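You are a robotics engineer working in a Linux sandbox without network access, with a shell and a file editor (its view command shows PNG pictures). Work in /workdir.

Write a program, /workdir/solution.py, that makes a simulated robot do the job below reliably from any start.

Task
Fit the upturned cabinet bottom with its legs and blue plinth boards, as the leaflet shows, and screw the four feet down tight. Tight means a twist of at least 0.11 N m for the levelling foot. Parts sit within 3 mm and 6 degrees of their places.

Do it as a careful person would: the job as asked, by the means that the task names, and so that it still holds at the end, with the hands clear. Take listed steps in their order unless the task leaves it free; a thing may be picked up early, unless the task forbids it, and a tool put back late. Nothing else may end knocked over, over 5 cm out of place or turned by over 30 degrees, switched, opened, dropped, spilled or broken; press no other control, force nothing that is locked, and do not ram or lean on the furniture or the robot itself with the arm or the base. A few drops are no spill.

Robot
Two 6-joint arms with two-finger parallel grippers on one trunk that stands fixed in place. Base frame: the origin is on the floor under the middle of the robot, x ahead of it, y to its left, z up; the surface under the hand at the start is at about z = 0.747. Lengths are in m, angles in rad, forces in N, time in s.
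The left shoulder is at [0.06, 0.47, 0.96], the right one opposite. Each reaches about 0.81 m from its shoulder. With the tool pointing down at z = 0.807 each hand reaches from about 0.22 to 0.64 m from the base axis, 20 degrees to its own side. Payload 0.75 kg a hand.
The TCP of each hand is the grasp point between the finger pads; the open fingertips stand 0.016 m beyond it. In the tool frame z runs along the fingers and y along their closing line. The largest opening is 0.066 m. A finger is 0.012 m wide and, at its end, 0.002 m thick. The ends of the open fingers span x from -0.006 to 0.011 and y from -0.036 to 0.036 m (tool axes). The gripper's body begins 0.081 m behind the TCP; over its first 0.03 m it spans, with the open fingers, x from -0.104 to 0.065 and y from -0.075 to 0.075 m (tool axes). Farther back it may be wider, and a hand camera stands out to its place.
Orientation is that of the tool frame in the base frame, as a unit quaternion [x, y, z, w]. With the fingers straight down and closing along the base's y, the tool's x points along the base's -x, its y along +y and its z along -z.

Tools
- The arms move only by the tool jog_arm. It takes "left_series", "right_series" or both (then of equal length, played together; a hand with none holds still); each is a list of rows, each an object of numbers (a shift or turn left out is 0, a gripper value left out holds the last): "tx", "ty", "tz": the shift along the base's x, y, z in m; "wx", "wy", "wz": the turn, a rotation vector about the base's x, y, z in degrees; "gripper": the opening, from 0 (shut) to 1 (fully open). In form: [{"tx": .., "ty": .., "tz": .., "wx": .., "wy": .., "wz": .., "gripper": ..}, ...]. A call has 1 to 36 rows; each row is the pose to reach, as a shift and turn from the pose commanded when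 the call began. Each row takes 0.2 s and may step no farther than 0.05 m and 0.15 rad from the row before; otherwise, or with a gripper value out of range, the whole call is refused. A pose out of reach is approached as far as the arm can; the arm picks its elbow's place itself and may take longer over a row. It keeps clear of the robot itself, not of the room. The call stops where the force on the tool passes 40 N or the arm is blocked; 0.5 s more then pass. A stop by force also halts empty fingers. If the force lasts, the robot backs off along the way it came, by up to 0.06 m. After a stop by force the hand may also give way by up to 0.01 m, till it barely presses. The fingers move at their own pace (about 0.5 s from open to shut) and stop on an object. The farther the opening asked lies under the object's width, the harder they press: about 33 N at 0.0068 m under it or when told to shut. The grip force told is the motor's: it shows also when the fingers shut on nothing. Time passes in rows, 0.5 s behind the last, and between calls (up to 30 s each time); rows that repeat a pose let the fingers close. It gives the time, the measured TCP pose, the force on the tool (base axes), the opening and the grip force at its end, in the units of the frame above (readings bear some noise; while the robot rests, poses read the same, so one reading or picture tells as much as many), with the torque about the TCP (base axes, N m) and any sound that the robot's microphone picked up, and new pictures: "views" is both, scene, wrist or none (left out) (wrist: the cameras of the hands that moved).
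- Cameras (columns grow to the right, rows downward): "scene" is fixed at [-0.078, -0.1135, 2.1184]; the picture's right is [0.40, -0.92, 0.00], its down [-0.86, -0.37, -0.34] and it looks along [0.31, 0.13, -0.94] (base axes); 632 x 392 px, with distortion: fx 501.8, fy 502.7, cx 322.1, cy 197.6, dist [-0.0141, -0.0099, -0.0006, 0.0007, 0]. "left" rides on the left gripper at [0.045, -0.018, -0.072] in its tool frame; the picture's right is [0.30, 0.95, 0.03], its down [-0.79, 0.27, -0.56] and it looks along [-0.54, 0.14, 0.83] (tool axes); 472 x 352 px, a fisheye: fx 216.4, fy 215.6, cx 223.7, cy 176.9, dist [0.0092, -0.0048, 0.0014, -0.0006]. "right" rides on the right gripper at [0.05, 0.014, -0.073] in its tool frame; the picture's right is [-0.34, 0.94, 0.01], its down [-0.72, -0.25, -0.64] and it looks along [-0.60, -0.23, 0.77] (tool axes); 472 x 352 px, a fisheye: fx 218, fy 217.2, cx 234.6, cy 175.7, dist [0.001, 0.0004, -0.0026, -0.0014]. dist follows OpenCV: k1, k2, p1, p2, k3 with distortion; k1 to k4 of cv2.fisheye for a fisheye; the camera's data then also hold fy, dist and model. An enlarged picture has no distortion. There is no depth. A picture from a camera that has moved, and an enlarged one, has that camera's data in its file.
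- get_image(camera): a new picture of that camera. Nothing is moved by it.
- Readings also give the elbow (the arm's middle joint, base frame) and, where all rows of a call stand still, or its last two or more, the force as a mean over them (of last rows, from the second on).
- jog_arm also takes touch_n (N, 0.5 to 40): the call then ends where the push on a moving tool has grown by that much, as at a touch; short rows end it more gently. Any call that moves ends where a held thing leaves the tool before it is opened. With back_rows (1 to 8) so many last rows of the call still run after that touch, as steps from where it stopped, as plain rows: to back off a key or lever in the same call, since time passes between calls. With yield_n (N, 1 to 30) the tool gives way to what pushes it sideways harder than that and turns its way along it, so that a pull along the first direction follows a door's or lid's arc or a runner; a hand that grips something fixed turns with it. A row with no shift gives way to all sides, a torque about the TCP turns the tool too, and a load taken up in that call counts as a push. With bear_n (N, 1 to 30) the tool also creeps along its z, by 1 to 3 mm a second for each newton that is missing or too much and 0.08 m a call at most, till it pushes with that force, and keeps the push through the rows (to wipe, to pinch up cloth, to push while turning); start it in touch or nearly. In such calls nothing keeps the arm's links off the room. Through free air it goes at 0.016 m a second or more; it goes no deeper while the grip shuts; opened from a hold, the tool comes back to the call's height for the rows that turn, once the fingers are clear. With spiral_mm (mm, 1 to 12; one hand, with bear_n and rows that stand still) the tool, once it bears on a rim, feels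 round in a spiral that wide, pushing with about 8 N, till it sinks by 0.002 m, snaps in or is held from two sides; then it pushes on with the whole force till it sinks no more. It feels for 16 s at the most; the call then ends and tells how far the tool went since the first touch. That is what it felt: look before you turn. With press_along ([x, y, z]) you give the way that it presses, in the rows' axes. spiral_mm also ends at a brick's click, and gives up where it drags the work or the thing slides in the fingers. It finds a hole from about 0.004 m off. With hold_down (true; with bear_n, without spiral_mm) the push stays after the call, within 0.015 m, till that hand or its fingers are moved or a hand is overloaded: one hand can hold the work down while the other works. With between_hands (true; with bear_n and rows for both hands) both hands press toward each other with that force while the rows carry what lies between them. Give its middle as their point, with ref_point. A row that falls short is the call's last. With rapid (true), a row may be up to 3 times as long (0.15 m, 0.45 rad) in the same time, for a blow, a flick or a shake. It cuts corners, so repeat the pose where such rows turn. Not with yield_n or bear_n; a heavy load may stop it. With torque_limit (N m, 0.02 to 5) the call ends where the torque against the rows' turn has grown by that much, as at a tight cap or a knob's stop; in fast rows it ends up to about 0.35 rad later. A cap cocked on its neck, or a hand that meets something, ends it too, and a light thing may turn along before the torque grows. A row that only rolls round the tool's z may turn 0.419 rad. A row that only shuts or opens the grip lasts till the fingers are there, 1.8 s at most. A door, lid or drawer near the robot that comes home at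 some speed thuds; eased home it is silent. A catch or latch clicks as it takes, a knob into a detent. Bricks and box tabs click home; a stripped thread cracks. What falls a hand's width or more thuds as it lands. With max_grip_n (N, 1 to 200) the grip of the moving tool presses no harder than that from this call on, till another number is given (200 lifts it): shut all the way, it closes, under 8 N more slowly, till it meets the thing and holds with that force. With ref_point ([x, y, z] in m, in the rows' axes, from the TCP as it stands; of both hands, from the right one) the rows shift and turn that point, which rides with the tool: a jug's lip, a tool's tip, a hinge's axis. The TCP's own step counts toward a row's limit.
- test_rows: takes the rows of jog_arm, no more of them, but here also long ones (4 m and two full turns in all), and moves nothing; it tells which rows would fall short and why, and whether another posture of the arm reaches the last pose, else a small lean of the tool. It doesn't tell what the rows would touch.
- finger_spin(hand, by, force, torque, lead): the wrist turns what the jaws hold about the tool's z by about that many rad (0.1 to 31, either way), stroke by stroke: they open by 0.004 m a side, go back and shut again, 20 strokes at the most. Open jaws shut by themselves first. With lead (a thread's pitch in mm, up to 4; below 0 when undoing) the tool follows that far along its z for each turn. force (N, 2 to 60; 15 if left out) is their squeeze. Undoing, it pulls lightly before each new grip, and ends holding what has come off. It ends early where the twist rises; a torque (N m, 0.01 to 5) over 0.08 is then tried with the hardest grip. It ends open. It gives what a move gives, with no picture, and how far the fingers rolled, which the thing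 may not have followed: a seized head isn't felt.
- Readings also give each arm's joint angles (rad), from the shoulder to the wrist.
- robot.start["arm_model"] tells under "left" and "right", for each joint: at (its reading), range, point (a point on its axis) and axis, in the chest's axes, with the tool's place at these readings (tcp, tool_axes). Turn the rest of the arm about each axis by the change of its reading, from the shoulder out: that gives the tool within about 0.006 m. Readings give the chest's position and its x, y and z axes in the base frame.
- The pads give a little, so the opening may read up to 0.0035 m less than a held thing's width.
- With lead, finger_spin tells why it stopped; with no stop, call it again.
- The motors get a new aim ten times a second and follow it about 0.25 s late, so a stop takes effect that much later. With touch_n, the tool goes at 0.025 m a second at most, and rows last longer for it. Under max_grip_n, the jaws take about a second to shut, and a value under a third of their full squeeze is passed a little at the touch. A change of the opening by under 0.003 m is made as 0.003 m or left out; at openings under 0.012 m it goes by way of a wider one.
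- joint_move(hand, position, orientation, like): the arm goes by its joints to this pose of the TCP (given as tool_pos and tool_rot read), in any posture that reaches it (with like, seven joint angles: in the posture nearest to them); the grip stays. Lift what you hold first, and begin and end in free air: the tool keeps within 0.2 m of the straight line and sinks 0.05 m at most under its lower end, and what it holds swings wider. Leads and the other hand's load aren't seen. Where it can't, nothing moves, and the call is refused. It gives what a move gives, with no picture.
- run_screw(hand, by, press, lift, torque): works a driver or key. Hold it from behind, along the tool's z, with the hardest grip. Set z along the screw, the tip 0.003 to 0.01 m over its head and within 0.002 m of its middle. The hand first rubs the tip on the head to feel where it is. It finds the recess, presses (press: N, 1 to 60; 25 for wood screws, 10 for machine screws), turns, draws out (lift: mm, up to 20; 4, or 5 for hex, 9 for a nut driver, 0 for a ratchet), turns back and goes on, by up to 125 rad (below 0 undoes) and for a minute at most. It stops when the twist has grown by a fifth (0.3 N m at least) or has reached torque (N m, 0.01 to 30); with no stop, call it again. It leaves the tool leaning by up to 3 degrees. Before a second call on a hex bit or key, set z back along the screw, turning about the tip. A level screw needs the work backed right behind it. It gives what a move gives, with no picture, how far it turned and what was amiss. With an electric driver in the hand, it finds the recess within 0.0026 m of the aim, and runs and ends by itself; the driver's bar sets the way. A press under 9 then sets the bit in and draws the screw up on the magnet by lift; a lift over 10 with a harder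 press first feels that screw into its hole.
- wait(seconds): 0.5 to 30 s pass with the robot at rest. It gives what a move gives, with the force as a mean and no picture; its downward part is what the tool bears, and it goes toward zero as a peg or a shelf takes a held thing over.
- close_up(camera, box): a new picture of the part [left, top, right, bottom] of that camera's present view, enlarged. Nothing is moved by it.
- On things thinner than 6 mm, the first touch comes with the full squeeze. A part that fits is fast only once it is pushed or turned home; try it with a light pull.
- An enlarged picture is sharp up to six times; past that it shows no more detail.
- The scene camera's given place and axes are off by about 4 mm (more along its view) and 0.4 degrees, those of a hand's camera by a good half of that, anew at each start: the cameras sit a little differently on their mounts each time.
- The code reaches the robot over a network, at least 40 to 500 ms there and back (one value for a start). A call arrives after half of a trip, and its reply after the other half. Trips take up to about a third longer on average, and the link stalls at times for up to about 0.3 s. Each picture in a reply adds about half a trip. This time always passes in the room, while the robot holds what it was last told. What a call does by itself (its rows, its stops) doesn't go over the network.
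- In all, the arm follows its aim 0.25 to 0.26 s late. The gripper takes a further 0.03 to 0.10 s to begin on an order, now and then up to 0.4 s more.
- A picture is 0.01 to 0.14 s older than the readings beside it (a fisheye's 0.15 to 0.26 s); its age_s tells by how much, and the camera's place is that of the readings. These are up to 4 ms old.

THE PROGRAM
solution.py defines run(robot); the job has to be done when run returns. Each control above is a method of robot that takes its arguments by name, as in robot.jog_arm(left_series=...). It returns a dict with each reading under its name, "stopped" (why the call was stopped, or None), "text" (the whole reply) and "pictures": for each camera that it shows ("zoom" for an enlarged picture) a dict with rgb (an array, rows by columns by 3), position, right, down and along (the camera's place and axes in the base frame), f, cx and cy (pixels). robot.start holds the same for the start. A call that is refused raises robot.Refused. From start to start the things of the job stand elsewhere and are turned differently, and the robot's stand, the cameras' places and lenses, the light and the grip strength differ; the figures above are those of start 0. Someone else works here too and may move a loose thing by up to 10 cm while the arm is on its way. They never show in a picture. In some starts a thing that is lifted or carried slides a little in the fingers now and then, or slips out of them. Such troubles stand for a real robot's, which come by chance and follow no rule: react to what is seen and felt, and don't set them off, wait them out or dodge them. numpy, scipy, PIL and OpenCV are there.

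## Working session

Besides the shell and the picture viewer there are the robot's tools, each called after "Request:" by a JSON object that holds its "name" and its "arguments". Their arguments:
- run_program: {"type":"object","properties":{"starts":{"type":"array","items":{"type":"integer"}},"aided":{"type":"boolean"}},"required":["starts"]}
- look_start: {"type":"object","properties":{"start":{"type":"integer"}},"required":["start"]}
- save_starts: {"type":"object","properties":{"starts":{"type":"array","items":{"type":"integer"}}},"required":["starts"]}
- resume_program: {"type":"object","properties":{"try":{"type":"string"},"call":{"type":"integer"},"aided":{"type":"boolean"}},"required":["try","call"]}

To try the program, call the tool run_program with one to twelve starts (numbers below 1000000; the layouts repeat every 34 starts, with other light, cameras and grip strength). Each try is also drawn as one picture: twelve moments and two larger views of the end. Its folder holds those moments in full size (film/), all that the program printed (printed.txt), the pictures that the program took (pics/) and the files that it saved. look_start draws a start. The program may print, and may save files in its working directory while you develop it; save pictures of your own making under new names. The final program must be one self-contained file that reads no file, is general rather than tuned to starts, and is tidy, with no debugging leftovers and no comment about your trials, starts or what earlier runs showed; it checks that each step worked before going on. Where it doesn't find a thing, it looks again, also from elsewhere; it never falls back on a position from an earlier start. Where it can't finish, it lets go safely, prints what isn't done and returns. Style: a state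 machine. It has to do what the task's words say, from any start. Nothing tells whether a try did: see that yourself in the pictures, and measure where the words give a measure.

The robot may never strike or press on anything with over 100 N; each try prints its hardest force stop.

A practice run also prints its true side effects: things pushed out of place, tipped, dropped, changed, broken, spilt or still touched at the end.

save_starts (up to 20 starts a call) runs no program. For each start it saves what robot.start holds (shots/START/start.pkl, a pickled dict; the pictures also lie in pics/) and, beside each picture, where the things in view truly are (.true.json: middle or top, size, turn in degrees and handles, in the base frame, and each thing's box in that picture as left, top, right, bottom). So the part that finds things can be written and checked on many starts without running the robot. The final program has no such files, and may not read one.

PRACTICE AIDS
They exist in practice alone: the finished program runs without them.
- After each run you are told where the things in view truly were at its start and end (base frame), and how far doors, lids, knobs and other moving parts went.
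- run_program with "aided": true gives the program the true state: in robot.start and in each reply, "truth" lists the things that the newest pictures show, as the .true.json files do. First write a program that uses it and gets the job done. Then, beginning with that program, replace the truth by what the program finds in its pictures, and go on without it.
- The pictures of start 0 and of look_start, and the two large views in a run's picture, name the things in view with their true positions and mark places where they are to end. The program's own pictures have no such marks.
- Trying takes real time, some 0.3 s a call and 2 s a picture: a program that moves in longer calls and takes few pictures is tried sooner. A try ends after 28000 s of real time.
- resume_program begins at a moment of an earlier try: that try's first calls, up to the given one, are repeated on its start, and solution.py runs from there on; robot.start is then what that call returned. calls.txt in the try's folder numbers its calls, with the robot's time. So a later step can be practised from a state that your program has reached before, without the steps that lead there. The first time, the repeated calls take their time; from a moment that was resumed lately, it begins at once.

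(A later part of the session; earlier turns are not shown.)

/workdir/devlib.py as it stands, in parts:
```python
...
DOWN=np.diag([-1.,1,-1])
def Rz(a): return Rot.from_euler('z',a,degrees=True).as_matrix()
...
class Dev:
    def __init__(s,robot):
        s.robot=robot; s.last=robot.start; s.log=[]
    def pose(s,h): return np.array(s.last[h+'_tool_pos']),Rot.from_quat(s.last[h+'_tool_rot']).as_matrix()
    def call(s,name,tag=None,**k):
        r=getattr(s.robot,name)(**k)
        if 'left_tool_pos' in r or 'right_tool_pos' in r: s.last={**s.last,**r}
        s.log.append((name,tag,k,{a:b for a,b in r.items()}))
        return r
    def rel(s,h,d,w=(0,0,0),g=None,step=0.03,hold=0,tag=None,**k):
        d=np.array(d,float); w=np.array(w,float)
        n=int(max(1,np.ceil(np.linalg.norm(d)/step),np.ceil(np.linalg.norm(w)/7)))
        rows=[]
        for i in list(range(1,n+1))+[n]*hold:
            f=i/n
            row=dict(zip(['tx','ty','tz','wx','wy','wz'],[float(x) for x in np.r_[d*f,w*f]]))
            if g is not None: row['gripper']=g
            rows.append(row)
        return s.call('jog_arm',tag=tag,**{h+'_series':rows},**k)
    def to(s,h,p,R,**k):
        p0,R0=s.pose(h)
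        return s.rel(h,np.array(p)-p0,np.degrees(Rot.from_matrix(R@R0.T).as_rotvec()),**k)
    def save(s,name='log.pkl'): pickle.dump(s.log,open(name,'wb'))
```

```bash
cd /workdir; ls runs/005_start6 ; head -20 runs/005_start6/printed.txt; python3 - <<'E'
import pickle
L=pickle.load(open('runs/005_start6/log.pkl','rb'))
for n,t,k,r in L[36:41]: print(n,t,r['text'][:900]);print()
E
```

```text
calls.txt
film
film.png
log.pkl
pics
printed.txt
solution.py
/workdir/runs/005_start6 True
left [-2.2 -0.  -0.8] [-0.7  0.9  1.9] [-4.7, 5.9, 0.9] [-0.05, 0.01, 0.07] None 10.4
left [-2.2 -4.6 -5.7] [ 2.4  1.3 -0.8] [7.2, -3.8, 0.0] [0.07, 0.02, -0.09] None 15.1
left [-12.8  70.   -2.4] [-4.3 -0.7 47.8] [-2.7, 2.0, 0.2] [-0.05, -0.03, 0.05] None 18.1
left [ -0.3   5.  -12.1] [0.5 1.6 0. ] [7.3, -8.5, -2.0] [0.03, 0.04, 0.11] None 21.2
left [-1.2 -5.4 -1.1] [ 3.5  1.2 -1.2] [1.4, -2.6, -3.1] [0.01, -0.14, -0.08] None 25.2
left [ 1.   1.1 15. ] [-1.6  0.3  0.4] [-0.8, 0.5, 2.5] [-0.01, 0.07, 0.11] None 27.6
left [ 0.  -1.7 -7.9] [-0.1  1.4  0. ] [6.8, -6.0, 0.0] [0.04, 0.0, 0.07] None 30.4
left [1.3 5.  2.9] [ 2.1 -0.4 -0.1] [-7.7, 8.2, -0.6] [-0.09, 0.01, -0.07] None 33.3
left [-3.1 -6.7 -1.9] [0.2 2.2 0.3] [5.8, -6.0, -1.5] [-0.03, -0.03, 0.1] None 36.6
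left [1.4 8.1 2. ] [ 1.9 -0.2 -0.2] [-4.0, 7.0, -0.4] [0.01, -0.01, -0.06] None 39.6
left [-3.4 -2.7 -0.2] [-0.4  0.2  0.5] [-7.8, 9.5, -0.2] [-0.02, -0.09, 0.08] None 41.9
left [ 3.  -3.8 -2.4] [0.  2.2 0.1] [4.9, -5.9, -1.1] [0.02, 0.05, 0.14] None 45.0
left [-3.   1.3  5.7] [ 0.7 -0.9 -0.6] [-6.4, 4.2, 0.4] [-0.02, -0.04, -0.07] None 47.6
left [ 2.9 -1.4 -0.6] [ 0.3 -0.5 -0.2] [-2.2, 2.3, 1.2] [-0.05, -0.09, -0.02] None 49.9
left [ 3.6  5.2 -6.8] [1.3 0.5 0.4] [6.6, -4.9, -0.8] [-0.03, 0.04, -0.13] None 52.6
left [-7.3 -1.4  7. ] [-0.7  0.2  1.1] [-6.8, 2.6, 0.8] [0.07, -0.1, 0.09] None 55.0
clock: 76.2
left_tool_pos: [0.4573, 0.2289, 0.8605]
left_tool_rot: [-0.411, 0.883, -0.027, -0.227]
get_image left taken

jog_arm None clock: 80.8
left_tool_pos: [0.3026, 0.5481, 1.0491]
left_tool_rot: [0.003, 1.0, -0.014, -0.013]
left_force: [2.3, -0.8, -3.0]
left_torque: [0.04, -0.05, 0.06]
left_gripper_width: 0.0659
left_finger_force: 0.1
left_joint angles: [-0.325, -0.321, 0.0, 1.941, 0.019, 1.555, -0.332]
left_elbow: [0.024, 0.458, 1.263]
right_tool_pos: [0.4013, -0.2568, 0.9943]
right_tool_rot: [-0.003, 1.0, -0.005, -0.01]
right_force: [-2.7, -1.4, -1.4]
right_torque: [-0.01, -0.08, -0.02]
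right_gripper_width: 0.0659
right_finger_force: 0.1
right_joint angles: [0.557, 0.176, 0.0, 1.564, 0.003, 1.424, 0.55]
right_elbow: [0.1551, -0.411, 1.245]
left joints allow a turn about the tool's z of: [2.618, -3.316]
chest position: [-0.0001, 0.0001, 0.9599]
chest axes: [[1.0, 0.0, 0.0], [0.0, 1.0, 0.0], [0.0, 0.0, 1.0]]

jog_arm None clock: 83.7
left_tool_pos: [0.3022, 0.5479, 1.0493]
left_tool_rot: [0.003, 1.0, -0.015, -0.013]
left_force: [1.2, 0.4, -2.8]
left_torque: [0.03, -0.08, 0.1]
left_gripper_width: 0.0659
left_finger_force: 0.2
left_joint angles: [-0.326, -0.321, 0.0, 1.941, 0.019, 1.557, -0.333]
left_elbow: [0.024, 0.458, 1.263]
right_tool_pos: [0.3975, -0.02, 0.9779]
right_tool_rot: [-0.004, 1.0, -0.007, -0.003]
right_force: [-3.3, -3.8, 0.1]
right_torque: [0.06, 0.03, 0.12]
right_gripper_width: 0.0659
right_finger_force: 0.0
right_joint angles: [0.929, 0.983, 0.0, 0.246, -0.003, 1.927, 0.918]
right_elbow: [0.229, -0.2443, 1.077]
right hand out of reach, approached as far as the arm can: row 9 (row 9: the arm is stretched; short by 0.023 m and 0.0 rad)
right joints allow a turn about the tool's z of: [2.094, -3.84]
chest position: [-0.0001, 0.0001, 0.9599]
chest axes: [[1.0, 0.0, 0.0], [0.0, 1.0, 0.0], [0.

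jog_arm None clock: 85.1
left_tool_pos: [0.3022, 0.5479, 1.0493]
left_tool_rot: [0.003, 1.0, -0.015, -0.013]
left_force: [0.5, -0.5, -3.1]
left_torque: [0.1, -0.06, 0.07]
left_gripper_width: 0.0659
left_finger_force: 0.0
left_joint angles: [-0.326, -0.321, 0.0, 1.941, 0.019, 1.557, -0.333]
left_elbow: [0.024, 0.458, 1.263]
right_tool_pos: [0.3983, -0.0193, 0.9746]
right_tool_rot: [-0.003, 1.0, -0.007, -0.003]
right_force: [0.3, 0.5, 0.5]
right_torque: [-0.03, 0.04, 0.02]
right_gripper_width: 0.0659
right_finger_force: 0.0
right_joint angles: [0.929, 1.0, 0.0, 0.223, -0.003, 1.934, 0.92]
right_elbow: [0.231, -0.2419, 1.072]
right hand out of reach, approached as far as the arm can: row 1 (row 1: the arm is stretched; short by 0.028 m and 0.087 rad)
right joints allow a turn about the tool's z of: [2.094, -3.84]
chest position: [-0.0001, 0.0001, 0.9599]
chest axes: [[1.0, 0.0, 0.0], [0.0, 1.0, 0.0], [0

get_image right taken
```

View /workdir/runs/005_start6/film.png

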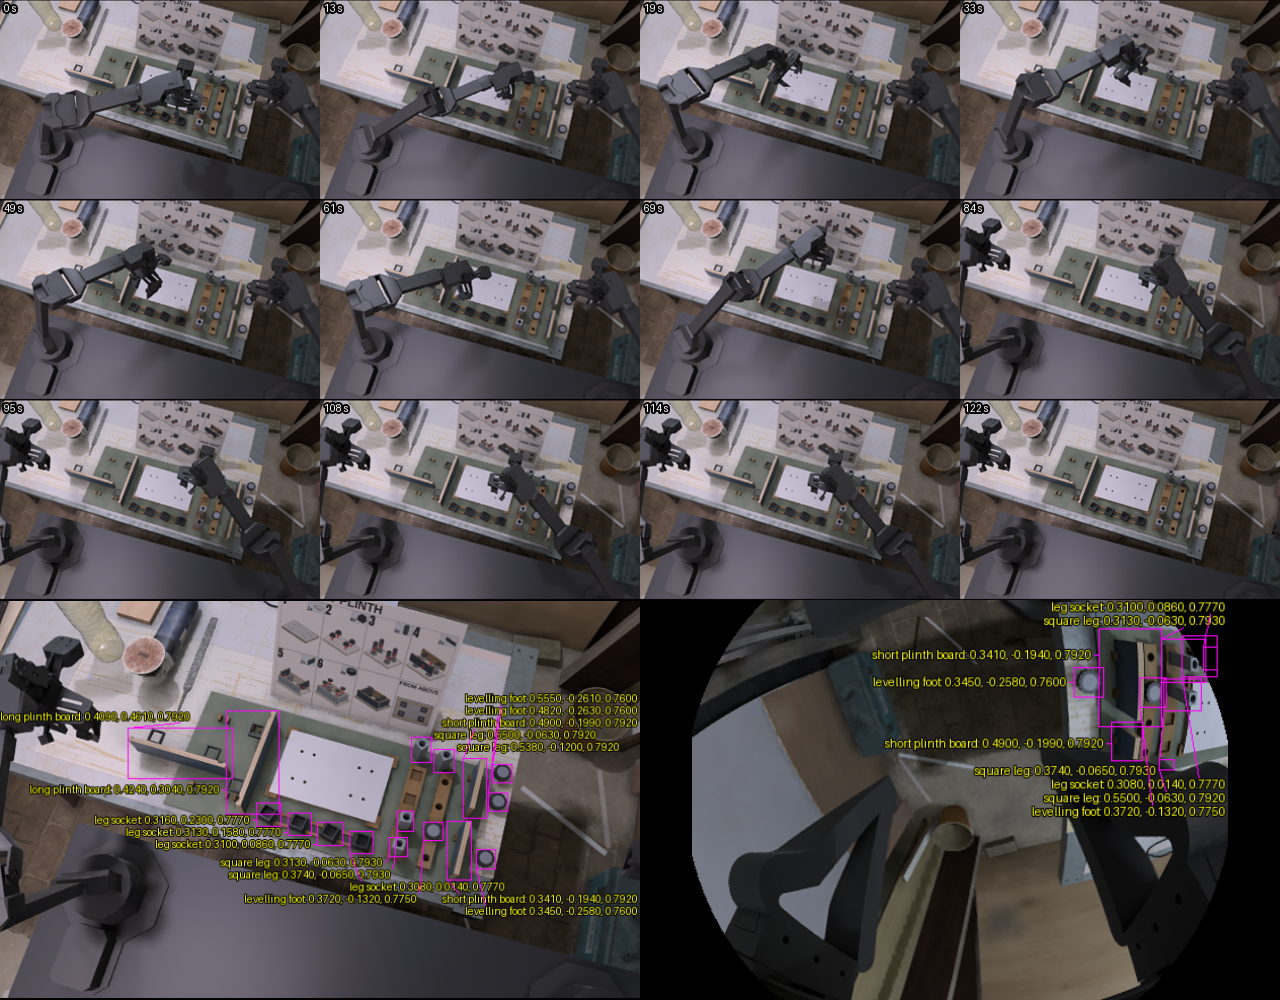

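```bash
cd /workdir; cat > tr.py <<'E'
import json,numpy as np
def things(s):
    th={}
    for c in ['scene','left','right']:
        for t in json.load(open(f'/workdir/shots/{s}/pics/000_{c}.true.json'))['things']:
            th[(t['name'],tuple(t['centre']))]=t
    return list(th.values())
E
python3 - <<'E'
import sys; sys.path.insert(0,'/workdir')
from tr import *
SL=np.array([.06,.47]);SR=np.array([.06,-.47])
for s in range(34):
    th=things(s)
    sb=[t for t in th if t['name'].startswith('short')]
    k=[t for t in th if t['name'].startswith('long')][0]['size'][0]/.235
    ys=[(t['yaw']+90)%180-90 for t in sb]
    a=np.radians(ys[0]); ex=np.array([np.cos(a),np.sin(a)]);ey=np.array([-ex[1],ex[0]])
    c=np.mean([t['centre'][:2] for t in sb],0)+k*(.3155*ey+.018*ex)
    P=[c+k*(i*.035*ex+j*.069*ey) for j in(1,-1) for i in(-1,1)]
    S=[c+k*j*.105*ey for j in (1,-1)]
    far=[(t['name'].split()[-1][:4],round(min(np.linalg.norm(t['centre'][:2]-SL),np.linalg.norm(t['centre'][:2]-SR)),2)) for t in th if min(np.linalg.norm(t['centre'][:2]-SL),np.linalg.norm(t['centre'][:2]-SR))>.58]
    print(s,ys,c.round(2),'L',[int(100*np.linalg.norm(p-SL)) for p in P+S],'R',[int(100*np.linalg.norm(p-SR)) for p in P+S],[(a,float(b)) for a,b in far])
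E
```

```text
0 [-9.0, -9.0] [0.44 0.07] L [47, 54, 57, 62, 48, 62] R [71, 74, 57, 61, 76, 56] [('leg', 0.64)]
1 [-30.0, -30.0] [0.58 0.07] L [61, 69, 63, 71, 65, 68] R [81, 83, 66, 68, 85, 64] [('leg', 0.7), ('leg', 0.62), ('boar', 0.71), ('boar', 0.63)]
2 [-11.0, -11.0] [0.47 0.03] L [52, 59, 61, 67, 54, 66] R [69, 72, 56, 60, 74, 55] [('leg', 0.63)]
3 [-7.0, -7.0] [0.51 0.11] L [51, 57, 59, 64, 52, 64] R [77, 80, 65, 69, 82, 64] [('leg', 0.64), ('leg', 0.7), ('leg', 0.62), ('foot', 0.59)]
4 [2.0, 2.0] [0.45 0.08] L [47, 52, 58, 63, 47, 63] R [71, 75, 58, 63, 76, 58] [('leg', 0.67), ('leg', 0.62), ('foot', 0.62)]
5 [5.0, 5.0] [0.45 0.13] L [44, 49, 55, 59, 44, 60] R [75, 79, 63, 68, 80, 63] [('leg', 0.63), ('leg', 0.62), ('foot', 0.58)]
6 [-2.0, -2.0] [0.44 0.12] L [45, 50, 54, 59, 46, 59] R [74, 77, 62, 66, 79, 61] [('leg', 0.59), ('leg', 0.64)]
7 [11.0, 11.0] [0.4  0.16] L [38, 43, 49, 53, 38, 54] R [75, 79, 64, 69, 80, 64] [('leg', 0.63), ('leg', 0.58), ('leg', 0.67)]
8 [-6.0, -6.0] [ 0.43 -0.01] L [52, 58, 63, 68, 52, 68] R [63, 67, 51, 55, 69, 50] [('leg', 0.58)]
9 [11.0, 11.0] [0.44 0.21] L [38, 44, 49, 53, 39, 54] R [81, 85, 70, 75, 86, 69] [('leg', 0.61), ('leg', 0.7), ('boar', 0.62), ('foot', 0.65)]
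10 [0.0, 0.0] [0.48 0.11] L [47, 53, 57, 62, 48, 62] R [75, 79, 63, 68, 80, 63] [('leg', 0.69), ('leg', 0.64), ('foot', 0.64)]
11 [-6.0, -6.0] [0.5  0.08] L [52, 58, 60, 66, 53, 66] R [74, 78, 62, 66, 79, 61] [('leg', 0.62), ('sock', 0.61), ('leg', 0.67), ('leg', 0.7)]
12 [-3.0, -10.0] [0.45 0.13] L [44, 50, 53, 59, 45, 59] R [76, 80, 63, 67, 81, 62] [('leg', 0.69), ('leg', 0.65)]
13 [-9.0, -9.0] [0.49 0.04] L [54, 60, 62, 68, 55, 67] R [70, 74, 58, 62, 75, 57] [('leg', 0.62), ('foot', 0.58)]
14 [-1.0, -1.0] [0.45 0.06] L [48, 54, 59, 64, 49, 65] R [69, 73, 57, 61, 74, 56] [('leg', 0.63), ('leg', 0.63), ('leg', 0.62)]
15 [-4.0, -4.0] [0.43 0.  ] L [52, 57, 63, 67, 52, 68] R [64, 67, 52, 56, 69, 51] [('leg', 0.61)]
16 [-4.0, -4.0] [0.5 0.1] L [51, 57, 59, 64, 52, 64] R [75, 79, 63, 68, 80, 63] [('leg', 0.68), ('foot', 0.64)]
17 [-4.0, -4.0] [0.49 0.19] L [44, 51, 51, 57, 46, 56] R [83, 86, 71, 75, 88, 70] [('leg', 0.61), ('leg', 0.71), ('boar', 0.58), ('foot', 0.69), ('foot', 0.59), ('foot', 0.63)]
18 [7.0, 7.0] [0.46 0.12] L [45, 50, 56, 61, 45, 61] R [74, 78, 63, 68, 79, 63] [('leg', 0.67), ('foot', 0.59)]
19 [7.0, 7.0] [0.4 0.2] L [35, 41, 46, 50, 36, 51] R [79, 83, 67, 71, 84, 66] [('leg', 0.59), ('leg', 0.63), ('foot', 0.61)]
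20 [5.0, 5.0] [ 0.49 -0.02] L [56, 61, 68, 72, 56, 73] R [64, 69, 54, 60, 69, 55] [('leg', 0.61), ('leg', 0.6)]
21 [3.0, 3.0] [0.42 0.16] L [40, 45, 50, 54, 40, 55] R [76, 79, 64, 68, 81, 63] [('leg', 0.61), ('leg', 0.67)]
22 [-14.0, -14.0] [0.53 0.13] L [51, 58, 57, 63, 54, 62] R [81, 83, 68, 71, 85, 66] [('leg', 0.63), ('leg', 0.72), ('leg', 0.65), ('foot', 0.6)]
23 [0.0, 0.0] [0.48 0.05] L [51, 57, 62, 67, 51, 67] R [70, 74, 58, 63, 75, 58] [('leg', 0.69), ('leg', 0.63), ('leg', 0.69)]
24 [5.0, 5.0] [0.44 0.24] L [38, 44, 46, 51, 39, 51] R [84, 88, 72, 76, 89, 71] [('leg', 0.67), ('boar', 0.61), ('foot', 0.72), ('foot', 0.65)]
25 [-5.0, -5.0] [0.4  0.04] L [47, 52, 58, 62, 47, 63] R [65, 68, 53, 56, 70, 51] [('leg', 0.62)]
26 [-1.0, -1.0] [0.51 0.2 ] L [45, 52, 53, 59, 47, 58] R [85, 88, 72, 76, 90, 71] [('leg', 0.6), ('sock', 0.68), ('leg', 0.64), ('leg', 0.68), ('boar', 0.61), ('foot', 0.71), ('foot', 0.6)]
27 [-5.0, -4.0] [0.47 0.16] L [44, 50, 52, 58, 46, 57] R [79, 82, 66, 70, 84, 65] [('leg', 0.65), ('leg', 0.58), ('leg', 0.62)]
28 [-12.0, -12.0] [0.47 0.13] L [46, 53, 54, 60, 49, 59] R [77, 80, 64, 67, 82, 62] [('leg', 0.65), ('leg', 0.67)]
29 [-6.0, -7.0] [ 0.44 -0.02] L [54, 59, 65, 69, 54, 70] R [63, 67, 51, 56, 68, 50] [('sock', 0.67)]
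30 [-4.0, -4.0] [0.51 0.11] L [51, 57, 59, 65, 53, 64] R [77, 81, 65, 70, 82, 64] [('leg', 0.72), ('leg', 0.66), ('foot', 0.7)]
31 [11.0, 11.0] [0.38 0.18] L [35, 40, 47, 50, 34, 52] R [75, 79, 64, 68, 80, 63] [('leg', 0.69), ('foot', 0.58)]
32 [-6.0, -3.0] [0.45 0.15] L [43, 49, 51, 57, 44, 57] R [78, 81, 65, 68, 83, 63] [('leg', 0.6), ('leg', 0.67)]
33 [-13.0, -13.0] [0.46 0.09] L [48, 54, 56, 61, 50, 61] R [73, 76, 60, 63, 78, 58] [('leg', 0.66), ('leg', 0.68)]
```

```bash
cd /workdir; python3 - <<'E'
import pickle,numpy as np
from PIL import Image
L=pickle.load(open('runs/005_start6/log.pkl','rb'))
ims=[r['pictures']['left']['rgb'] for n,t,k,r in L if t=='left']
Image.fromarray(np.vstack([np.hstack(ims[i*3:i*3+3]) for i in range(3)])).save('tmp/m.png')
E
```

```text
(no output)
```

View /workdir/tmp/m.png

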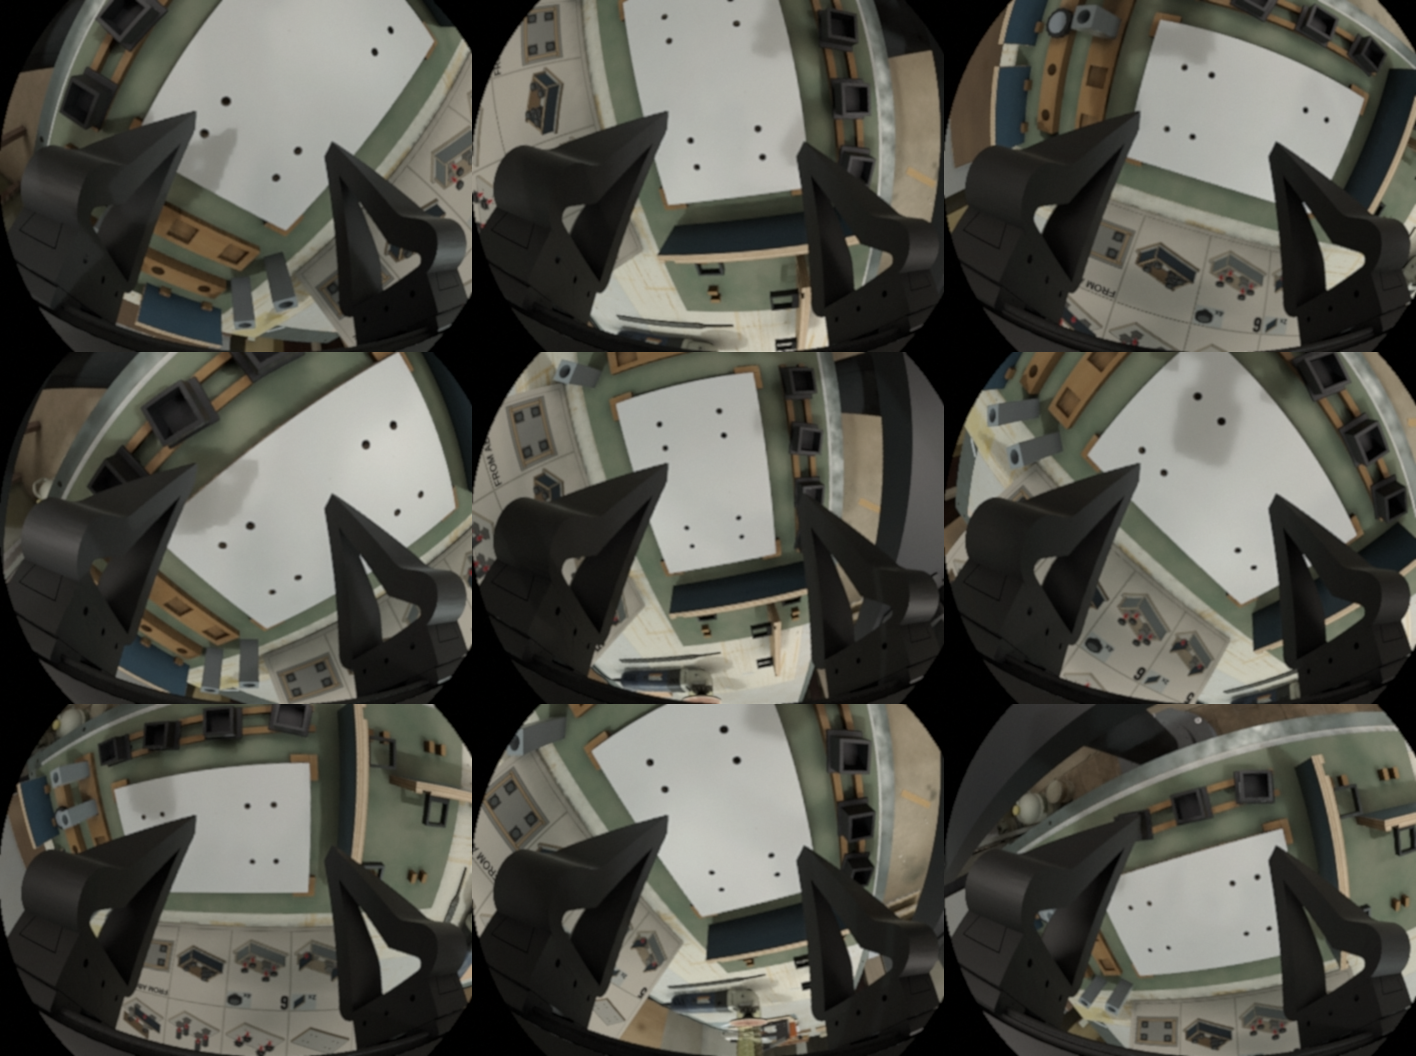

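```bash
cd /workdir; cat > camlib.py <<'E'
import numpy as np, cv2
from scipy.spatial.transform import Rotation as Rot
class Cam:
    def __init__(s,p):
        s.rgb=p['rgb']; s.o=np.array(p['position'],float)
        A=np.array([p['right'],p['down'],p['along']],float).T
        u,_,vt=np.linalg.svd(A); s.R=u@vt
        s.fx=p['f']; s.fy=p.get('fy',p['f']); s.cx=p['cx']; s.cy=p['cy']
        s.model=p.get('model'); s.k=np.array(p['dist']) if 'dist' in p else None
    def pix(s,P):
        P=np.asarray(P,float); x,y,z=P[...,0],P[...,1],P[...,2]
        if s.model=='fisheye':
            r=np.hypot(x,y)+1e-12; t=np.arctan2(r,z); t2=t*t; k=s.k
            g=t*(1+t2*(k[0]+t2*(k[1]+t2*(k[2]+t2*k[3]))))/r
            a,b=x*g,y*g
        else:
            a,b=x/z,y/z
            if s.k is not None:
                k1,k2,p1,p2,k3=s.k; r2=a*a+b*b; g=1+r2*(k1+r2*(k2+r2*k3))
                a,b=a*g+2*p1*a*b+p2*(r2+2*a*a), b*g+p1*(r2+2*b*b)+2*p2*a*b
        return np.stack([s.cx+s.fx*a,s.cy+s.fy*b],-1)
    def proj(s,X): return s.pix((np.asarray(X)-s.o)@s.R)
    def ray_c(s,uv):
        uv=np.asarray(uv,float); a=(uv[...,0]-s.cx)/s.fx; b=(uv[...,1]-s.cy)/s.fy
        if s.model=='fisheye':
            td=np.hypot(a,b)+1e-12; t=td.copy(); k=s.k
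            for _ in range(6):
                t2=t*t; t=td/(1+t2*(k[0]+t2*(k[1]+t2*(k[2]+t2*k[3]))))
            return np.stack([a/td*np.sin(t),b/td*np.sin(t),np.cos(t)],-1)
        if s.k is not None:
            k1,k2,p1,p2,k3=s.k; a0,b0=a,b
            for _ in range(6):
                r2=a*a+b*b; g=1+r2*(k1+r2*(k2+r2*k3))
                a,b=(a0-2*p1*a*b-p2*(r2+2*a*a))/g,(b0-p1*(r2+2*b*b)-2*p2*a*b)/g
        d=np.stack([a,b,np.ones_like(a)],-1); return d/np.linalg.norm(d,axis=-1,keepdims=True)
    def ray(s,uv): return s.ray_c(uv)@s.R.T
    def onz(s,uv,z):
        d=s.ray(uv); return s.o+d*((z-s.o[2])/d[...,2])[...,None]
def holes(rgb,k=15,amin=4):
    g=rgb.astype(np.float32).mean(2)
    bg=cv2.morphologyEx(g,cv2.MORPH_CLOSE,cv2.getStructuringElement(cv2.MORPH_ELLIPSE,(k,k)))
    d=(bg-g)/(bg+5)
    n,lab,st,_=cv2.connectedComponentsWithStats((d>0.35).astype(np.uint8))
    out=[]
    for i in range(1,n):
        x,y,w,h,a=st[i]
        if a<amin or max(w,h)>k or a<0.5*w*h or max(w,h)>2.2*min(w,h): continue
        m=cv2.dilate((lab==i).astype(np.uint8),np.ones((3,3)))>0
        ring=(cv2.dilate((lab==i).astype(np.uint8),np.ones((9,9)))>0)&~(cv2.dilate((lab==i).astype(np.uint8),np.ones((5,5)))>0)
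        if g[ring].min()<0.75*g[ring].mean() or g[ring].mean()<100: continue
        w_=np.clip(d*m,0,.6); yy,xx=np.nonzero(m); w_=w_[yy,xx]
        out.append([(xx*w_).sum()/w_.sum(),(yy*w_).sum()/w_.sum(),a])
    return np.array(out)
E
cat > tmp/e1.py <<'E'
import sys; sys.path.insert(0,'/workdir')
import pickle,numpy as np
from camlib import *
from scipy.optimize import least_squares
np.set_printoptions(precision=2,suppress=True,linewidth=200)
L=pickle.load(open('runs/005_start6/log.pkl','rb'))
H=[]
for n,t,k,r in L:
    if t=='scene':
        c=Cam(r['pictures']['zoom']); h=holes(c.rgb,31,30)
        P=c.onz(h[:,:2],.772); print(P[:,:2]*1000,2*np.sqrt(h[:,2]/np.pi)*1.15/c.fx*1000); H+=list(P)
G=np.array([[0.4825,0.2015],[0.4814,0.172],[.4775,.063],[.4763,.0334],[.4124,.204],[.4113,.1743],[.4072,.0654],[.4063,.0358]])
H=np.array(H); W=np.array([H[np.linalg.norm(H[:,:2]-g,axis=1)<.004].mean(0) for g in G])
print(W*1000)
last=None; data=[]
for n,t,k,r in L:
    if n=='jog_arm': last=r
    if t in('left','right'):
        c=Cam(r['pictures'][t]); h=holes(c.rgb)
        if len(h)<4: print(t,'few'); continue
        best=None
        d=c.ray(h[:,:2]); e=W-c.o; e/=np.linalg.norm(e,axis=1)[:,None]
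        for i in range(len(h)):
            for j in range(8):
                if d[i]@e[j]<np.cos(.2): continue
                Q=Rot.from_rotvec(np.cross(d[i],e[j])).as_matrix()
                M=np.linalg.norm((d@Q.T)[:,None]-e[None],axis=2); sc=np.minimum(M.min(0),.06).sum()
                if best is None or sc<best[0]: best=(sc,M)
        if best is None: continue
        M=best[1]; J=np.nonzero(M.min(0)<.06)[0]; I=M.argmin(0)[J]
        if len(J)<5: print(t,'few2');continue
        f=lambda x:(c.pix((W[J]-c.o-x[:3])@Rot.from_rotvec(x[3:]).as_matrix()@c.R)-h[I,:2]).ravel()
        s=least_squares(f,np.zeros(6)); x=s.x
        p=np.array(last[t+'_tool_pos']); Q=Rot.from_rotvec(x[3:]).as_matrix()
        dp=c.o+x[:3]+Q@(p-c.o)-p
        print(t,len(J),'rms %.2f'%np.sqrt(np.mean(s.fun**2)),'dtcp',dp*1000,'rot',np.degrees(x[3:]),np.array(last[t+'_joint angles']))
        data.append((t,c,W[J],h[I,:2],last))
pickle.dump(data,open('tmp/pnp.pkl','wb'))
E
python3 tmp/e1.py
```

```text
[[482.57 201.63]
 [481.53 172.08]
 [477.76  63.18]
 [476.7   33.66]
 [412.47 204.01]
 [411.44 174.47]] [7.42 7.42 7.52 7.57 7.58 7.6 ]
[[481.43 172.01]
 [477.66  63.15]
 [476.6   33.59]
 [411.41 174.15]
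 [407.54  65.52]
 [406.54  36.01]] [7.48 7.47 7.53 7.35 7.69 7.72]
[[476.46  33.55]
 [412.22 203.9 ]
 [411.17 174.35]
 [407.39  65.48]
 [406.35  35.94]] [7.59 7.64 7.49 7.72 7.72]
[[482.57 201.63 772.  ]
 [481.48 172.05 772.  ]
 [477.71  63.16 772.  ]
 [476.59  33.6  772.  ]
 [412.35 203.96 772.  ]
 [411.34 174.32 772.  ]
 [407.46  65.5  772.  ]
 [406.44  35.97 772.  ]]
left 6 rms 0.06 dtcp [3.46 2.5  0.43] rot [-3.52  0.82 -0.56] [ 0.91  1.2   0.    0.28 -0.21  1.94 -0.31]
left 7 rms 0.05 dtcp [-2.43 -3.1   7.45] rot [-2.75 -1.64  0.96] [0.58 0.38 0.   1.63 0.34 1.   1.49]
left 6 rms 0.05 dtcp [6.53 3.86 4.  ] rot [-4.16  0.11  0.23] [0.71 1.08 0.   0.28 0.27 1.97 0.82]
left 8 rms 0.04 dtcp [-5.05 -2.47  1.71] rot [-3.65  0.35 -0.02] [ 0.87  0.78  0.    1.11 -0.05  1.51 -0.05]
left 8 rms 0.04 dtcp [-6.38 -5.34  6.19] rot [-3.61 -0.95 -0.14] [0.73 0.67 0.   0.94 0.22 1.56 1.88]
left 6 rms 0.05 dtcp [-4.64 -3.72  5.83] rot [-3.31 -0.66  0.31] [0.72 0.68 0.   1.16 0.19 1.27 1.22]
left 6 rms 0.05 dtcp [-3.5  -3.1   4.88] rot [-3.17 -0.59  0.25] [0.59 0.42 0.   1.4  0.12 1.49 0.23]
left 8 rms 0.08 dtcp [-7.71 -6.67  2.47] rot [-3.25 -0.05 -0.47] [ 0.84  0.74  0.    0.98 -0.06  1.48  1.79]
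left 8 rms 0.07 dtcp [-4.06 -2.75  1.85] rot [-3.91 -0.75  0.51] [0.67 0.47 0.   1.4  0.19 1.66 0.04]
left 6 rms 0.03 dtcp [-8.5  -5.53  3.75] rot [-2.98  0.   -0.24] [ 0.94  0.62  0.    1.2  -0.07  1.2   1.68]
left few2
left 8 rms 0.06 dtcp [-6.19 -3.02  1.97] rot [-3.29  0.01  0.13] [ 0.76  0.4   0.    1.64 -0.17  1.31 -0.17]
left 5 rms 0.05 dtcp [-6.13 -3.99  3.14] rot [-3.23  0.11  0.  ] [ 0.66  0.45  0.    1.48 -0.08  1.47  0.47]
left 8 rms 0.09 dtcp [1.7  2.75 2.35] rot [-3.46 -0.73 -0.41] [0.72 1.06 0.   0.28 0.01 1.98 0.71]
left few2
left few
right 7 rms 0.04 dtcp [-0.92  7.27  1.72] rot [ 0.77 -1.53 -0.46] [ 0.93  1.    0.    0.22 -0.    1.93  0.92]
right 7 rms 0.03 dtcp [-1.04  7.04  1.51] rot [ 0.71 -1.5  -0.55] [ 0.93  1.    0.    0.24 -0.    1.92  0.92]
right 7 rms 0.03 dtcp [-0.87  7.18  1.32] rot [ 0.79 -1.53 -0.55] [ 0.93  0.99  0.    0.24 -0.    1.93  0.93]
right 7 rms 0.03 dtcp [-1.01  7.91  2.01] rot [ 0.63 -1.54 -0.58] [0.93 1.   0.   0.23 0.   1.93 0.95]
right 7 rms 0.04 dtcp [-0.67  7.75  1.9 ] rot [ 0.69 -1.48 -0.56] [0.93 1.   0.   0.23 0.   1.93 0.95]
right 7 rms 0.05 dtcp [-0.53  7.74  1.95] rot [ 0.66 -1.43 -0.52] [0.93 1.01 0.   0.22 0.   1.93 0.96]
right 7 rms 0.04 dtcp [-0.9   7.65  1.48] rot [ 0.71 -1.55 -0.52] [0.93 1.01 0.   0.22 0.   1.93 0.96]
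right 7 rms 0.02 dtcp [-0.56  7.7   2.08] rot [ 0.67 -1.4  -0.58] [0.93 1.01 0.   0.22 0.   1.92 0.96]
right 7 rms 0.04 dtcp [-1.25  7.76  1.8 ] rot [ 0.67 -1.55 -0.58] [0.93 1.01 0.   0.22 0.01 1.92 0.96]
right 6 rms 0.03 dtcp [-2.16  6.3   0.38] rot [ 1.06 -1.85 -0.37] [0.98 1.08 0.   0.24 0.02 1.84 0.91]
right 6 rms 0.04 dtcp [-1.7   7.01  0.47] rot [ 0.8  -1.62 -0.48] [0.98 1.05 0.   0.25 0.02 1.83 0.94]
right 6 rms 0.03 dtcp [-1.37  6.89  0.89] rot [ 1.01 -1.69 -0.44] [0.98 1.07 0.   0.22 0.02 1.85 0.95]
right 6 rms 0.04 dtcp [-1.17  7.33  1.35] rot [ 0.9  -1.59 -0.48] [0.98 1.07 0.   0.22 0.02 1.85 0.95]
right 6 rms 0.04 dtcp [-1.36  7.32  1.29] rot [ 0.9  -1.65 -0.49] [0.98 1.07 0.   0.22 0.02 1.85 0.95]
right 6 rms 0.04 dtcp [-1.66  6.99  0.67] rot [ 1.01 -1.79 -0.47] [0.98 1.07 0.   0.21 0.02 1.85 0.95]
right 6 rms 0.04 dtcp [-1.6   7.1   0.82] rot [ 0.97 -1.74 -0.48] [0.98 1.07 0.   0.21 0.02 1.85 0.95]
```

```bash
cd /workdir; cat > tmp/e2.py <<'E'
import sys; sys.path.insert(0,'/workdir')
import pickle,numpy as np
from camlib import *
from scipy.optimize import least_squares
np.set_printoptions(precision=2,suppress=True,linewidth=200)
data=[d for d in pickle.load(open('tmp/pnp.pkl','rb')) if d[0]=='left']
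st=pickle.load(open('shots/6/start.pkl','rb')); am=st['arm_model']['left']
I=[0,1,3,4,5,6]
q0=np.array(am['at'])[I]; P0=np.array(am['point'])[I]+[0,0,.96]; A0=np.array(am['axis'])[I]; A0/=np.linalg.norm(A0,axis=1)[:,None]
def fk(q):
    R=np.eye(3);t=np.zeros(3);P=[];A=[]
    for i in range(6):
        P.append(R@P0[i]+t);A.append(R@A0[i])
        Q=Rot.from_rotvec(A0[i]*(q[i]-q0[i])).as_matrix()
        t=t+R@(P0[i]-Q@P0[i]); R=R@Q
    return R@(np.array(am['tcp'])+[0,0,.96])+t,R@np.array(am['tool_axes']).T,np.array(P),np.array(A)
obs=[]
for t,c,W,uv,last in data:
    q=np.array(last['left_joint angles'])[I]; p,R,P,A=fk(q)
    pr=np.array(last['left_tool_pos']);Rr=Rot.from_quat(last['left_tool_rot']).as_matrix()
    print((p-pr)*1000,np.degrees(Rot.from_matrix(R@Rr.T).as_rotvec()), (Rr.T@(c.o-pr))*1000, np.degrees(Rot.from_matrix(Rr.T@c.R).as_rotvec()))
    f=lambda x:(c.pix((W-c.o-x[:3])@Rot.from_rotvec(x[3:]).as_matrix()@c.R)-uv).ravel()
    x=least_squares(f,np.zeros(6)).x
    obs.append((q,P,A,pr,Rr,c,c.o+x[:3],Rot.from_rotvec(x[3:]).as_matrix()@c.R))
c0=np.array([.444,.118,.772])
def res(x,sig,show=False):
    out=[]
    for q,P,A,pr,Rr,c,o,R in obs:
        tau=np.array([A[i]@np.cross((P[4]*.5+pr*.5)-P[i],[0,0,-1]) if i<4 else A[i]@np.cross(pr-P[i],[0,0,-1]) for i in range(6)])
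        dq=x[:6]+x[6:12]*tau+x[22:28]*np.sin(q)+x[28:34]*np.cos(q)
        w=(A*dq[:,None]).sum(0)+Rr@x[15:18]; v=(np.cross(A,c.o-P)*dq[:,None]).sum(0)+Rr@x[12:15]
        oo=c0+(o-c0)*(1+x[21])+x[18:21]
        e=np.r_[(c.o+v-oo)*1000,np.degrees(Rot.from_matrix(Rot.from_rotvec(w).as_matrix()@c.R@R.T).as_rotvec())]
        if show: print(e)
        out+=list(e*[1,1,1,5,5,5])
    return np.r_[out,x/sig]
for name,sg,ss in [('offs',1e-6,1e-6),('grav',.1,1e-6),('sin',.1,.03)]:
    sig=np.r_[[.05]*6,[sg]*6,[.003]*3,[.005]*3,[.01]*3,.01,[ss]*12]
    s=least_squares(res,np.zeros(34),args=(sig,),x_scale=sig)
    print(name,s.cost); res(s.x,sig,True); x=s.x
    print('dq',np.degrees(x[:6]),'comp',x[6:12],'cam',x[12:15]*1000,np.degrees(x[15:18]),'panel',x[18:22]*1000,np.degrees(x[22:]))
E
python3 tmp/e2.py
```

```text
[-0.02  0.06 -0.51] [-0.    0.11  0.02] [ 52.57 -14.98 -73.23] [-32.2  -29.22  73.6 ]
[-0.2  -0.35  0.24] [-0.07  0.06 -0.15] [ 52.66 -15.38 -73.13] [-32.23 -29.21  73.65]
[ 0.19  0.33 -0.07] [-0.05 -0.03  0.01] [ 53.15 -14.93 -73.22] [-32.2  -29.31  73.61]
[0.07 0.42 0.02] [ 0.01  0.03 -0.02] [ 52.79 -15.58 -73.5 ] [-32.2  -29.27  73.52]
[-0.24 -0.13  0.06] [ 0.05 -0.03 -0.08] [ 52.81 -15.33 -73.06] [-32.32 -29.35  73.53]
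[-0.12 -0.36  0.37] [-0.11 -0.06  0.06] [ 52.75 -15.19 -73.17] [-32.2  -29.3   73.46]
[-0.09 -0.16  0.11] [0.02 0.02 0.06] [ 53.   -15.16 -73.16] [-32.25 -29.22  73.56]
[-0.29  0.   -0.11] [-0.02 -0.03 -0.14] [ 52.74 -15.12 -73.3 ] [-32.12 -29.32  73.61]
[0.1  0.2  0.02] [0.01 0.09 0.01] [ 52.68 -15.06 -73.64] [-32.09 -29.31  73.49]
[-0.04 -0.    0.19] [-0.07 -0.07  0.04] [ 52.8  -15.42 -73.04] [-32.16 -29.37  73.49]
[-0.43 -0.29 -0.13] [ 0.04  0.04 -0.02] [ 52.71 -15.57 -73.31] [-32.17 -29.17  73.58]
[-0.24 -0.04 -0.09] [-0.    0.03 -0.09] [ 52.7  -15.29 -73.27] [-32.23 -29.31  73.58]
[-0.1  -0.39 -0.24] [-0.   -0.05 -0.06] [ 52.72 -15.22 -73.22] [-32.27 -29.26  73.63]
offs 146.97814164947602
[-1.78 -4.15  0.32  0.41  0.06 -0.57]
[-1.09  1.55 -0.34  0.09 -0.26  0.34]
[-9.24 -4.02  0.11  0.2  -0.62 -0.34]
[ 3.81 -0.54  0.02  0.21  0.13  0.12]
[ 3.34 -0.21  0.08 -0.04  0.24  0.34]
[ 1.09  1.74 -0.67  0.05 -0.28  0.26]
[-0.34  3.35 -1.28 -0.27 -0.36  0.11]
[ 2.03  0.85  0.34 -0.05  0.24  0.16]
[ 2.09  0.22  0.65 -0.02  0.2   0.26]
[ 2.43 -0.03  0.11  0.07  0.12  0.05]
[ 2.02  0.35  0.43  0.12  0.23 -0.04]
[-0.4   2.58 -0.76 -0.21 -0.22  0.1 ]
[-3.8  -1.63  0.97 -0.01  0.51 -0.51]
dq [-2.07  0.34 -0.18  2.07 -2.68 -2.59] comp [-0. -0. -0. -0.  0. -0.] cam [ 2.43  3.61 -3.73] [-0.07  0.08 -0.02] panel [16.4   6.04 -1.03 -5.74] [-0.  0.  0.  0.  0. -0.  0. -0. -0.  0.  0.  0.]
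grav 145.72154467052167
[-1.75 -4.08  0.18  0.42  0.03 -0.54]
[-1.28  1.53 -0.17  0.11 -0.17  0.27]
[-9.28 -4.11  0.03  0.16 -0.61 -0.31]
[ 3.83 -0.51 -0.12  0.22  0.12  0.12]
[ 3.4  -0.23  0.24 -0.04  0.21  0.34]
[ 1.    1.75 -0.51  0.06 -0.22  0.23]
[-0.33  3.34 -1.18 -0.28 -0.35  0.11]
[ 2.17  0.82  0.42 -0.07  0.19  0.15]
[ 2.16  0.1   0.39 -0.08  0.13  0.3 ]
[2.41 0.08 0.25 0.16 0.16 0.04]
[ 1.99  0.5   0.43  0.16  0.26 -0.05]
[-0.33  2.56 -0.85 -0.25 -0.25  0.1 ]
[-3.82 -1.68  0.87 -0.04  0.51 -0.48]
dq [-2.07  0.3   0.21  2.   -2.55 -2.59] comp [-0.    0.   -0.03 -0.01  0.07 -0.  ] cam [ 2.54  3.49 -3.67] [-0.    0.15 -0.02] panel [16.47  6.01 -1.19 -5.81] [-0.  0.  0.  0.  0. -0.  0. -0.  0.  0.  0.  0.]
sin 134.92290126319762
[-1.26 -3.77 -0.19  0.35 -0.04 -0.5 ]
[-0.97  1.    0.38  0.07 -0.2  -0.01]
[-8.79 -4.57 -0.04  0.05 -0.65 -0.08]
[3.25 0.11 0.11 0.25 0.14 0.34]
[ 3.14 -0.08  0.01 -0.11  0.22  0.04]
[ 0.67  2.07 -0.23  0.07 -0.19  0.22]
[-0.36  3.14 -1.33 -0.26 -0.33  0.16]
[ 1.76  1.25  0.32 -0.02  0.29 -0.1 ]
[ 2.09  0.07  0.31 -0.05  0.16  0.39]
[ 2.33  0.17  0.35  0.22  0.16 -0.06]
[2.09 0.26 0.6  0.19 0.25 0.09]
[-0.39  2.34 -0.87 -0.18 -0.24  0.2 ]
[-3.37 -1.94  0.59 -0.11  0.4  -0.37]
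dq [-0.84  1.51 -0.01  1.95 -3.35 -3.07] comp [ 0.   -0.01 -0.03  0.01 -0.05 -0.  ] cam [ 2.22  3.53 -5.37] [-0.06  0.1  -0.01] panel [ 17.32   5.82   1.38 -16.56] [-1.51 -1.19 -0.19  0.24  0.38  0.19 -0.41  0.02  1.17  0.11  1.23  0.53]
```

```bash
cd /workdir; python3 - <<'E'
s=open('devlib.py').read()
s=s.replace("s.robot=robot; s.last=robot.start; s.log=[]","s.robot=robot; s.last=robot.start; s.log=[]; s.cmd={h:s.pose(h) for h in ('left','right')}")
s=s.replace("        return s.call('jog_arm',tag=tag,**{h+'_series':rows},**k)","        p,R=s.cmd[h]; s.cmd[h]=(p+d,Rot.from_rotvec(np.radians(w)).as_matrix()@R)\n        return s.call('jog_arm',tag=tag,**{h+'_series':rows},**k)")
s=s.replace("p0,R0=s.pose(h)\n","p0,R0=s.cmd[h]\n")
s=s.replace("{a:b for a,b in r.items()}))","{**r,'cmd':dict(s.cmd)}))")
open('devlib.py','w').write(s)
E
cat > solution.py <<'E'
import os,sys
sys.path.insert(0,'/workdir')
from devlib import *
def run(robot):
    D=Dev(robot)
    h='left'
    c=np.array([0.444,0.118,0.772])
    D.to(h,c+[-0.02,0.0,0.13],Rz(-80)@DOWN)
    def shot(d,w=(0,0,0)):
        D.rel(h,np.array(d)/1000.,w)
        D.call('get_image',tag=h,camera=h)
    shot([0,0,0]); 
    D.call('wait',seconds=5); D.call('get_image',tag=h,camera=h)
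    t=np.array([.67,.74,0]); r=np.array([.74,-.67,0]); z=np.array([0,0,1.])
    for a in (t,r,z):
        for k in (10,3,3,-2,-2,-2,-2,-2,-3,-3,-10,10): shot(a*k)
    for k in (1,1,1,-1,-1,-1,-1,-1,-1): shot([0,0,0],[0,0,k])
    for k in (1,1,1,-1,-1,-1,-1,-1,-1): shot([0,0,0],r*k)
    for box in ([0,0,472,352],[120,40,360,220],[200,80,280,140]):
        r=D.call('close_up',tag='zoom',camera='left',box=box); print(r['text'],{a:(b if a!='rgb' else b.shape) for a,b in r['pictures']['zoom'].items()})
    D.save()
E
```

```text
(no output)
```

Request:
{"name": "run_program", "arguments": {"starts": [6]}}

```text
start 6: the program ran to its end; ended at 126 s after 116 calls; force stops 0; side effects: none; picture: runs/006_start6/film.png
truly, at the start (base frame, m): leg socket middle [0.316, 0.23, 0.777], turned 74.0 degrees; square leg middle [0.313, -0.063, 0.793], turned 88.0 degrees; leg socket middle [0.313, 0.158, 0.777], turned -97.0 degrees; square leg middle [0.374, -0.065, 0.793], turned 91.0 degrees; leg socket middle [0.31, 0.086, 0.777], turned -104.0 degrees; square leg middle [0.538, -0.12, 0.792], turned -55.0 degrees; leg socket middle [0.308, 0.014, 0.777], turned 88.0 degrees; square leg middle [0.55, -0.063, 0.792], turned 49.0 degrees; long plinth board middle [0.424, 0.304, 0.792], turned -2.0 degrees; short plinth board middle [0.341, -0.194, 0.792], turned 178.0 degrees; long plinth board middle [0.409, 0.461, 0.792], turned -92.0 degrees; short plinth board middle [0.49, -0.199, 0.792], turned 178.0 degrees; levelling foot middle [0.482, -0.263, 0.76], turned 148.0 degrees; levelling foot middle [0.372, -0.132, 0.775], turned 70.0 degrees; levelling foot middle [0.345, -0.258, 0.76], turned -24.0 degrees; levelling foot middle [0.555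, -0.261, 0.76], turned -6.0 degrees
truly, at the end (base frame, m): leg socket middle [0.316, 0.23, 0.777], turned 74.0 degrees; square leg middle [0.313, -0.063, 0.793], turned 88.0 degrees; leg socket middle [0.313, 0.158, 0.777], turned -97.0 degrees; square leg middle [0.374, -0.065, 0.793], turned 91.0 degrees; leg socket middle [0.31, 0.086, 0.777], turned -104.0 degrees; square leg middle [0.538, -0.12, 0.792], turned -55.0 degrees; leg socket middle [0.308, 0.014, 0.777], turned 88.0 degrees; square leg middle [0.55, -0.063, 0.792], turned 49.0 degrees; long plinth board middle [0.424, 0.304, 0.792], turned -2.0 degrees; short plinth board middle [0.341, -0.194, 0.792], turned 178.0 degrees; long plinth board middle [0.409, 0.461, 0.792], turned -92.0 degrees; short plinth board middle [0.49, -0.199, 0.792], turned 178.0 degrees; levelling foot middle [0.482, -0.263, 0.76], turned 148.0 degrees; levelling foot middle [0.372, -0.132, 0.775], turned 70.0 degrees; levelling foot middle [0.345, -0.258, 0.76], turned -24.0 degrees; levelling foot middle [0.555, -0.261, 0.76], turned -6.0 degrees
0.49 times; it has an f, cx and cy of its own {'position': array([0.4048, 0.172 , 0.9745]), 'right': array([ 0.9387,  0.3214, -0.1248]), 'down': array([ 0.322 , -0.6877,  0.6507]), 'along': array([ 0.1233, -0.651 , -0.7489]), 'f': 110.0, 'cx': 235.8, 'cy': 235.8, 'age_s': 0.196, 'rgb': (472, 472, 3)}
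1.53 times; it has an f, cx and cy of its own {'position': array([0.4048, 0.172 , 0.9745]), 'right': array([ 0.9387,  0.3214, -0.1248]), 'down': array([ 0.322 , -0.6877,  0.6507]), 'along': array([ 0.1233, -0.651 , -0.7489]), 'f': 345.9, 'cx': 261.3, 'cy': 327.6, 'age_s': 0.191, 'rgb': (472, 472, 3)}
5.49 times; it has an f, cx and cy of its own {'position': array([0.4048, 0.172 , 0.9745]), 'right': array([ 0.9387,  0.3214, -0.1248]), 'down': array([ 0.322 , -0.6877,  0.6507]), 'along': array([ 0.1233, -0.651 , -0.7489]), 'f': 1243.6, 'cx': 297.6, 'cy': 601.0, 'age_s': 0.185, 'rgb': (472, 472, 3)}
```

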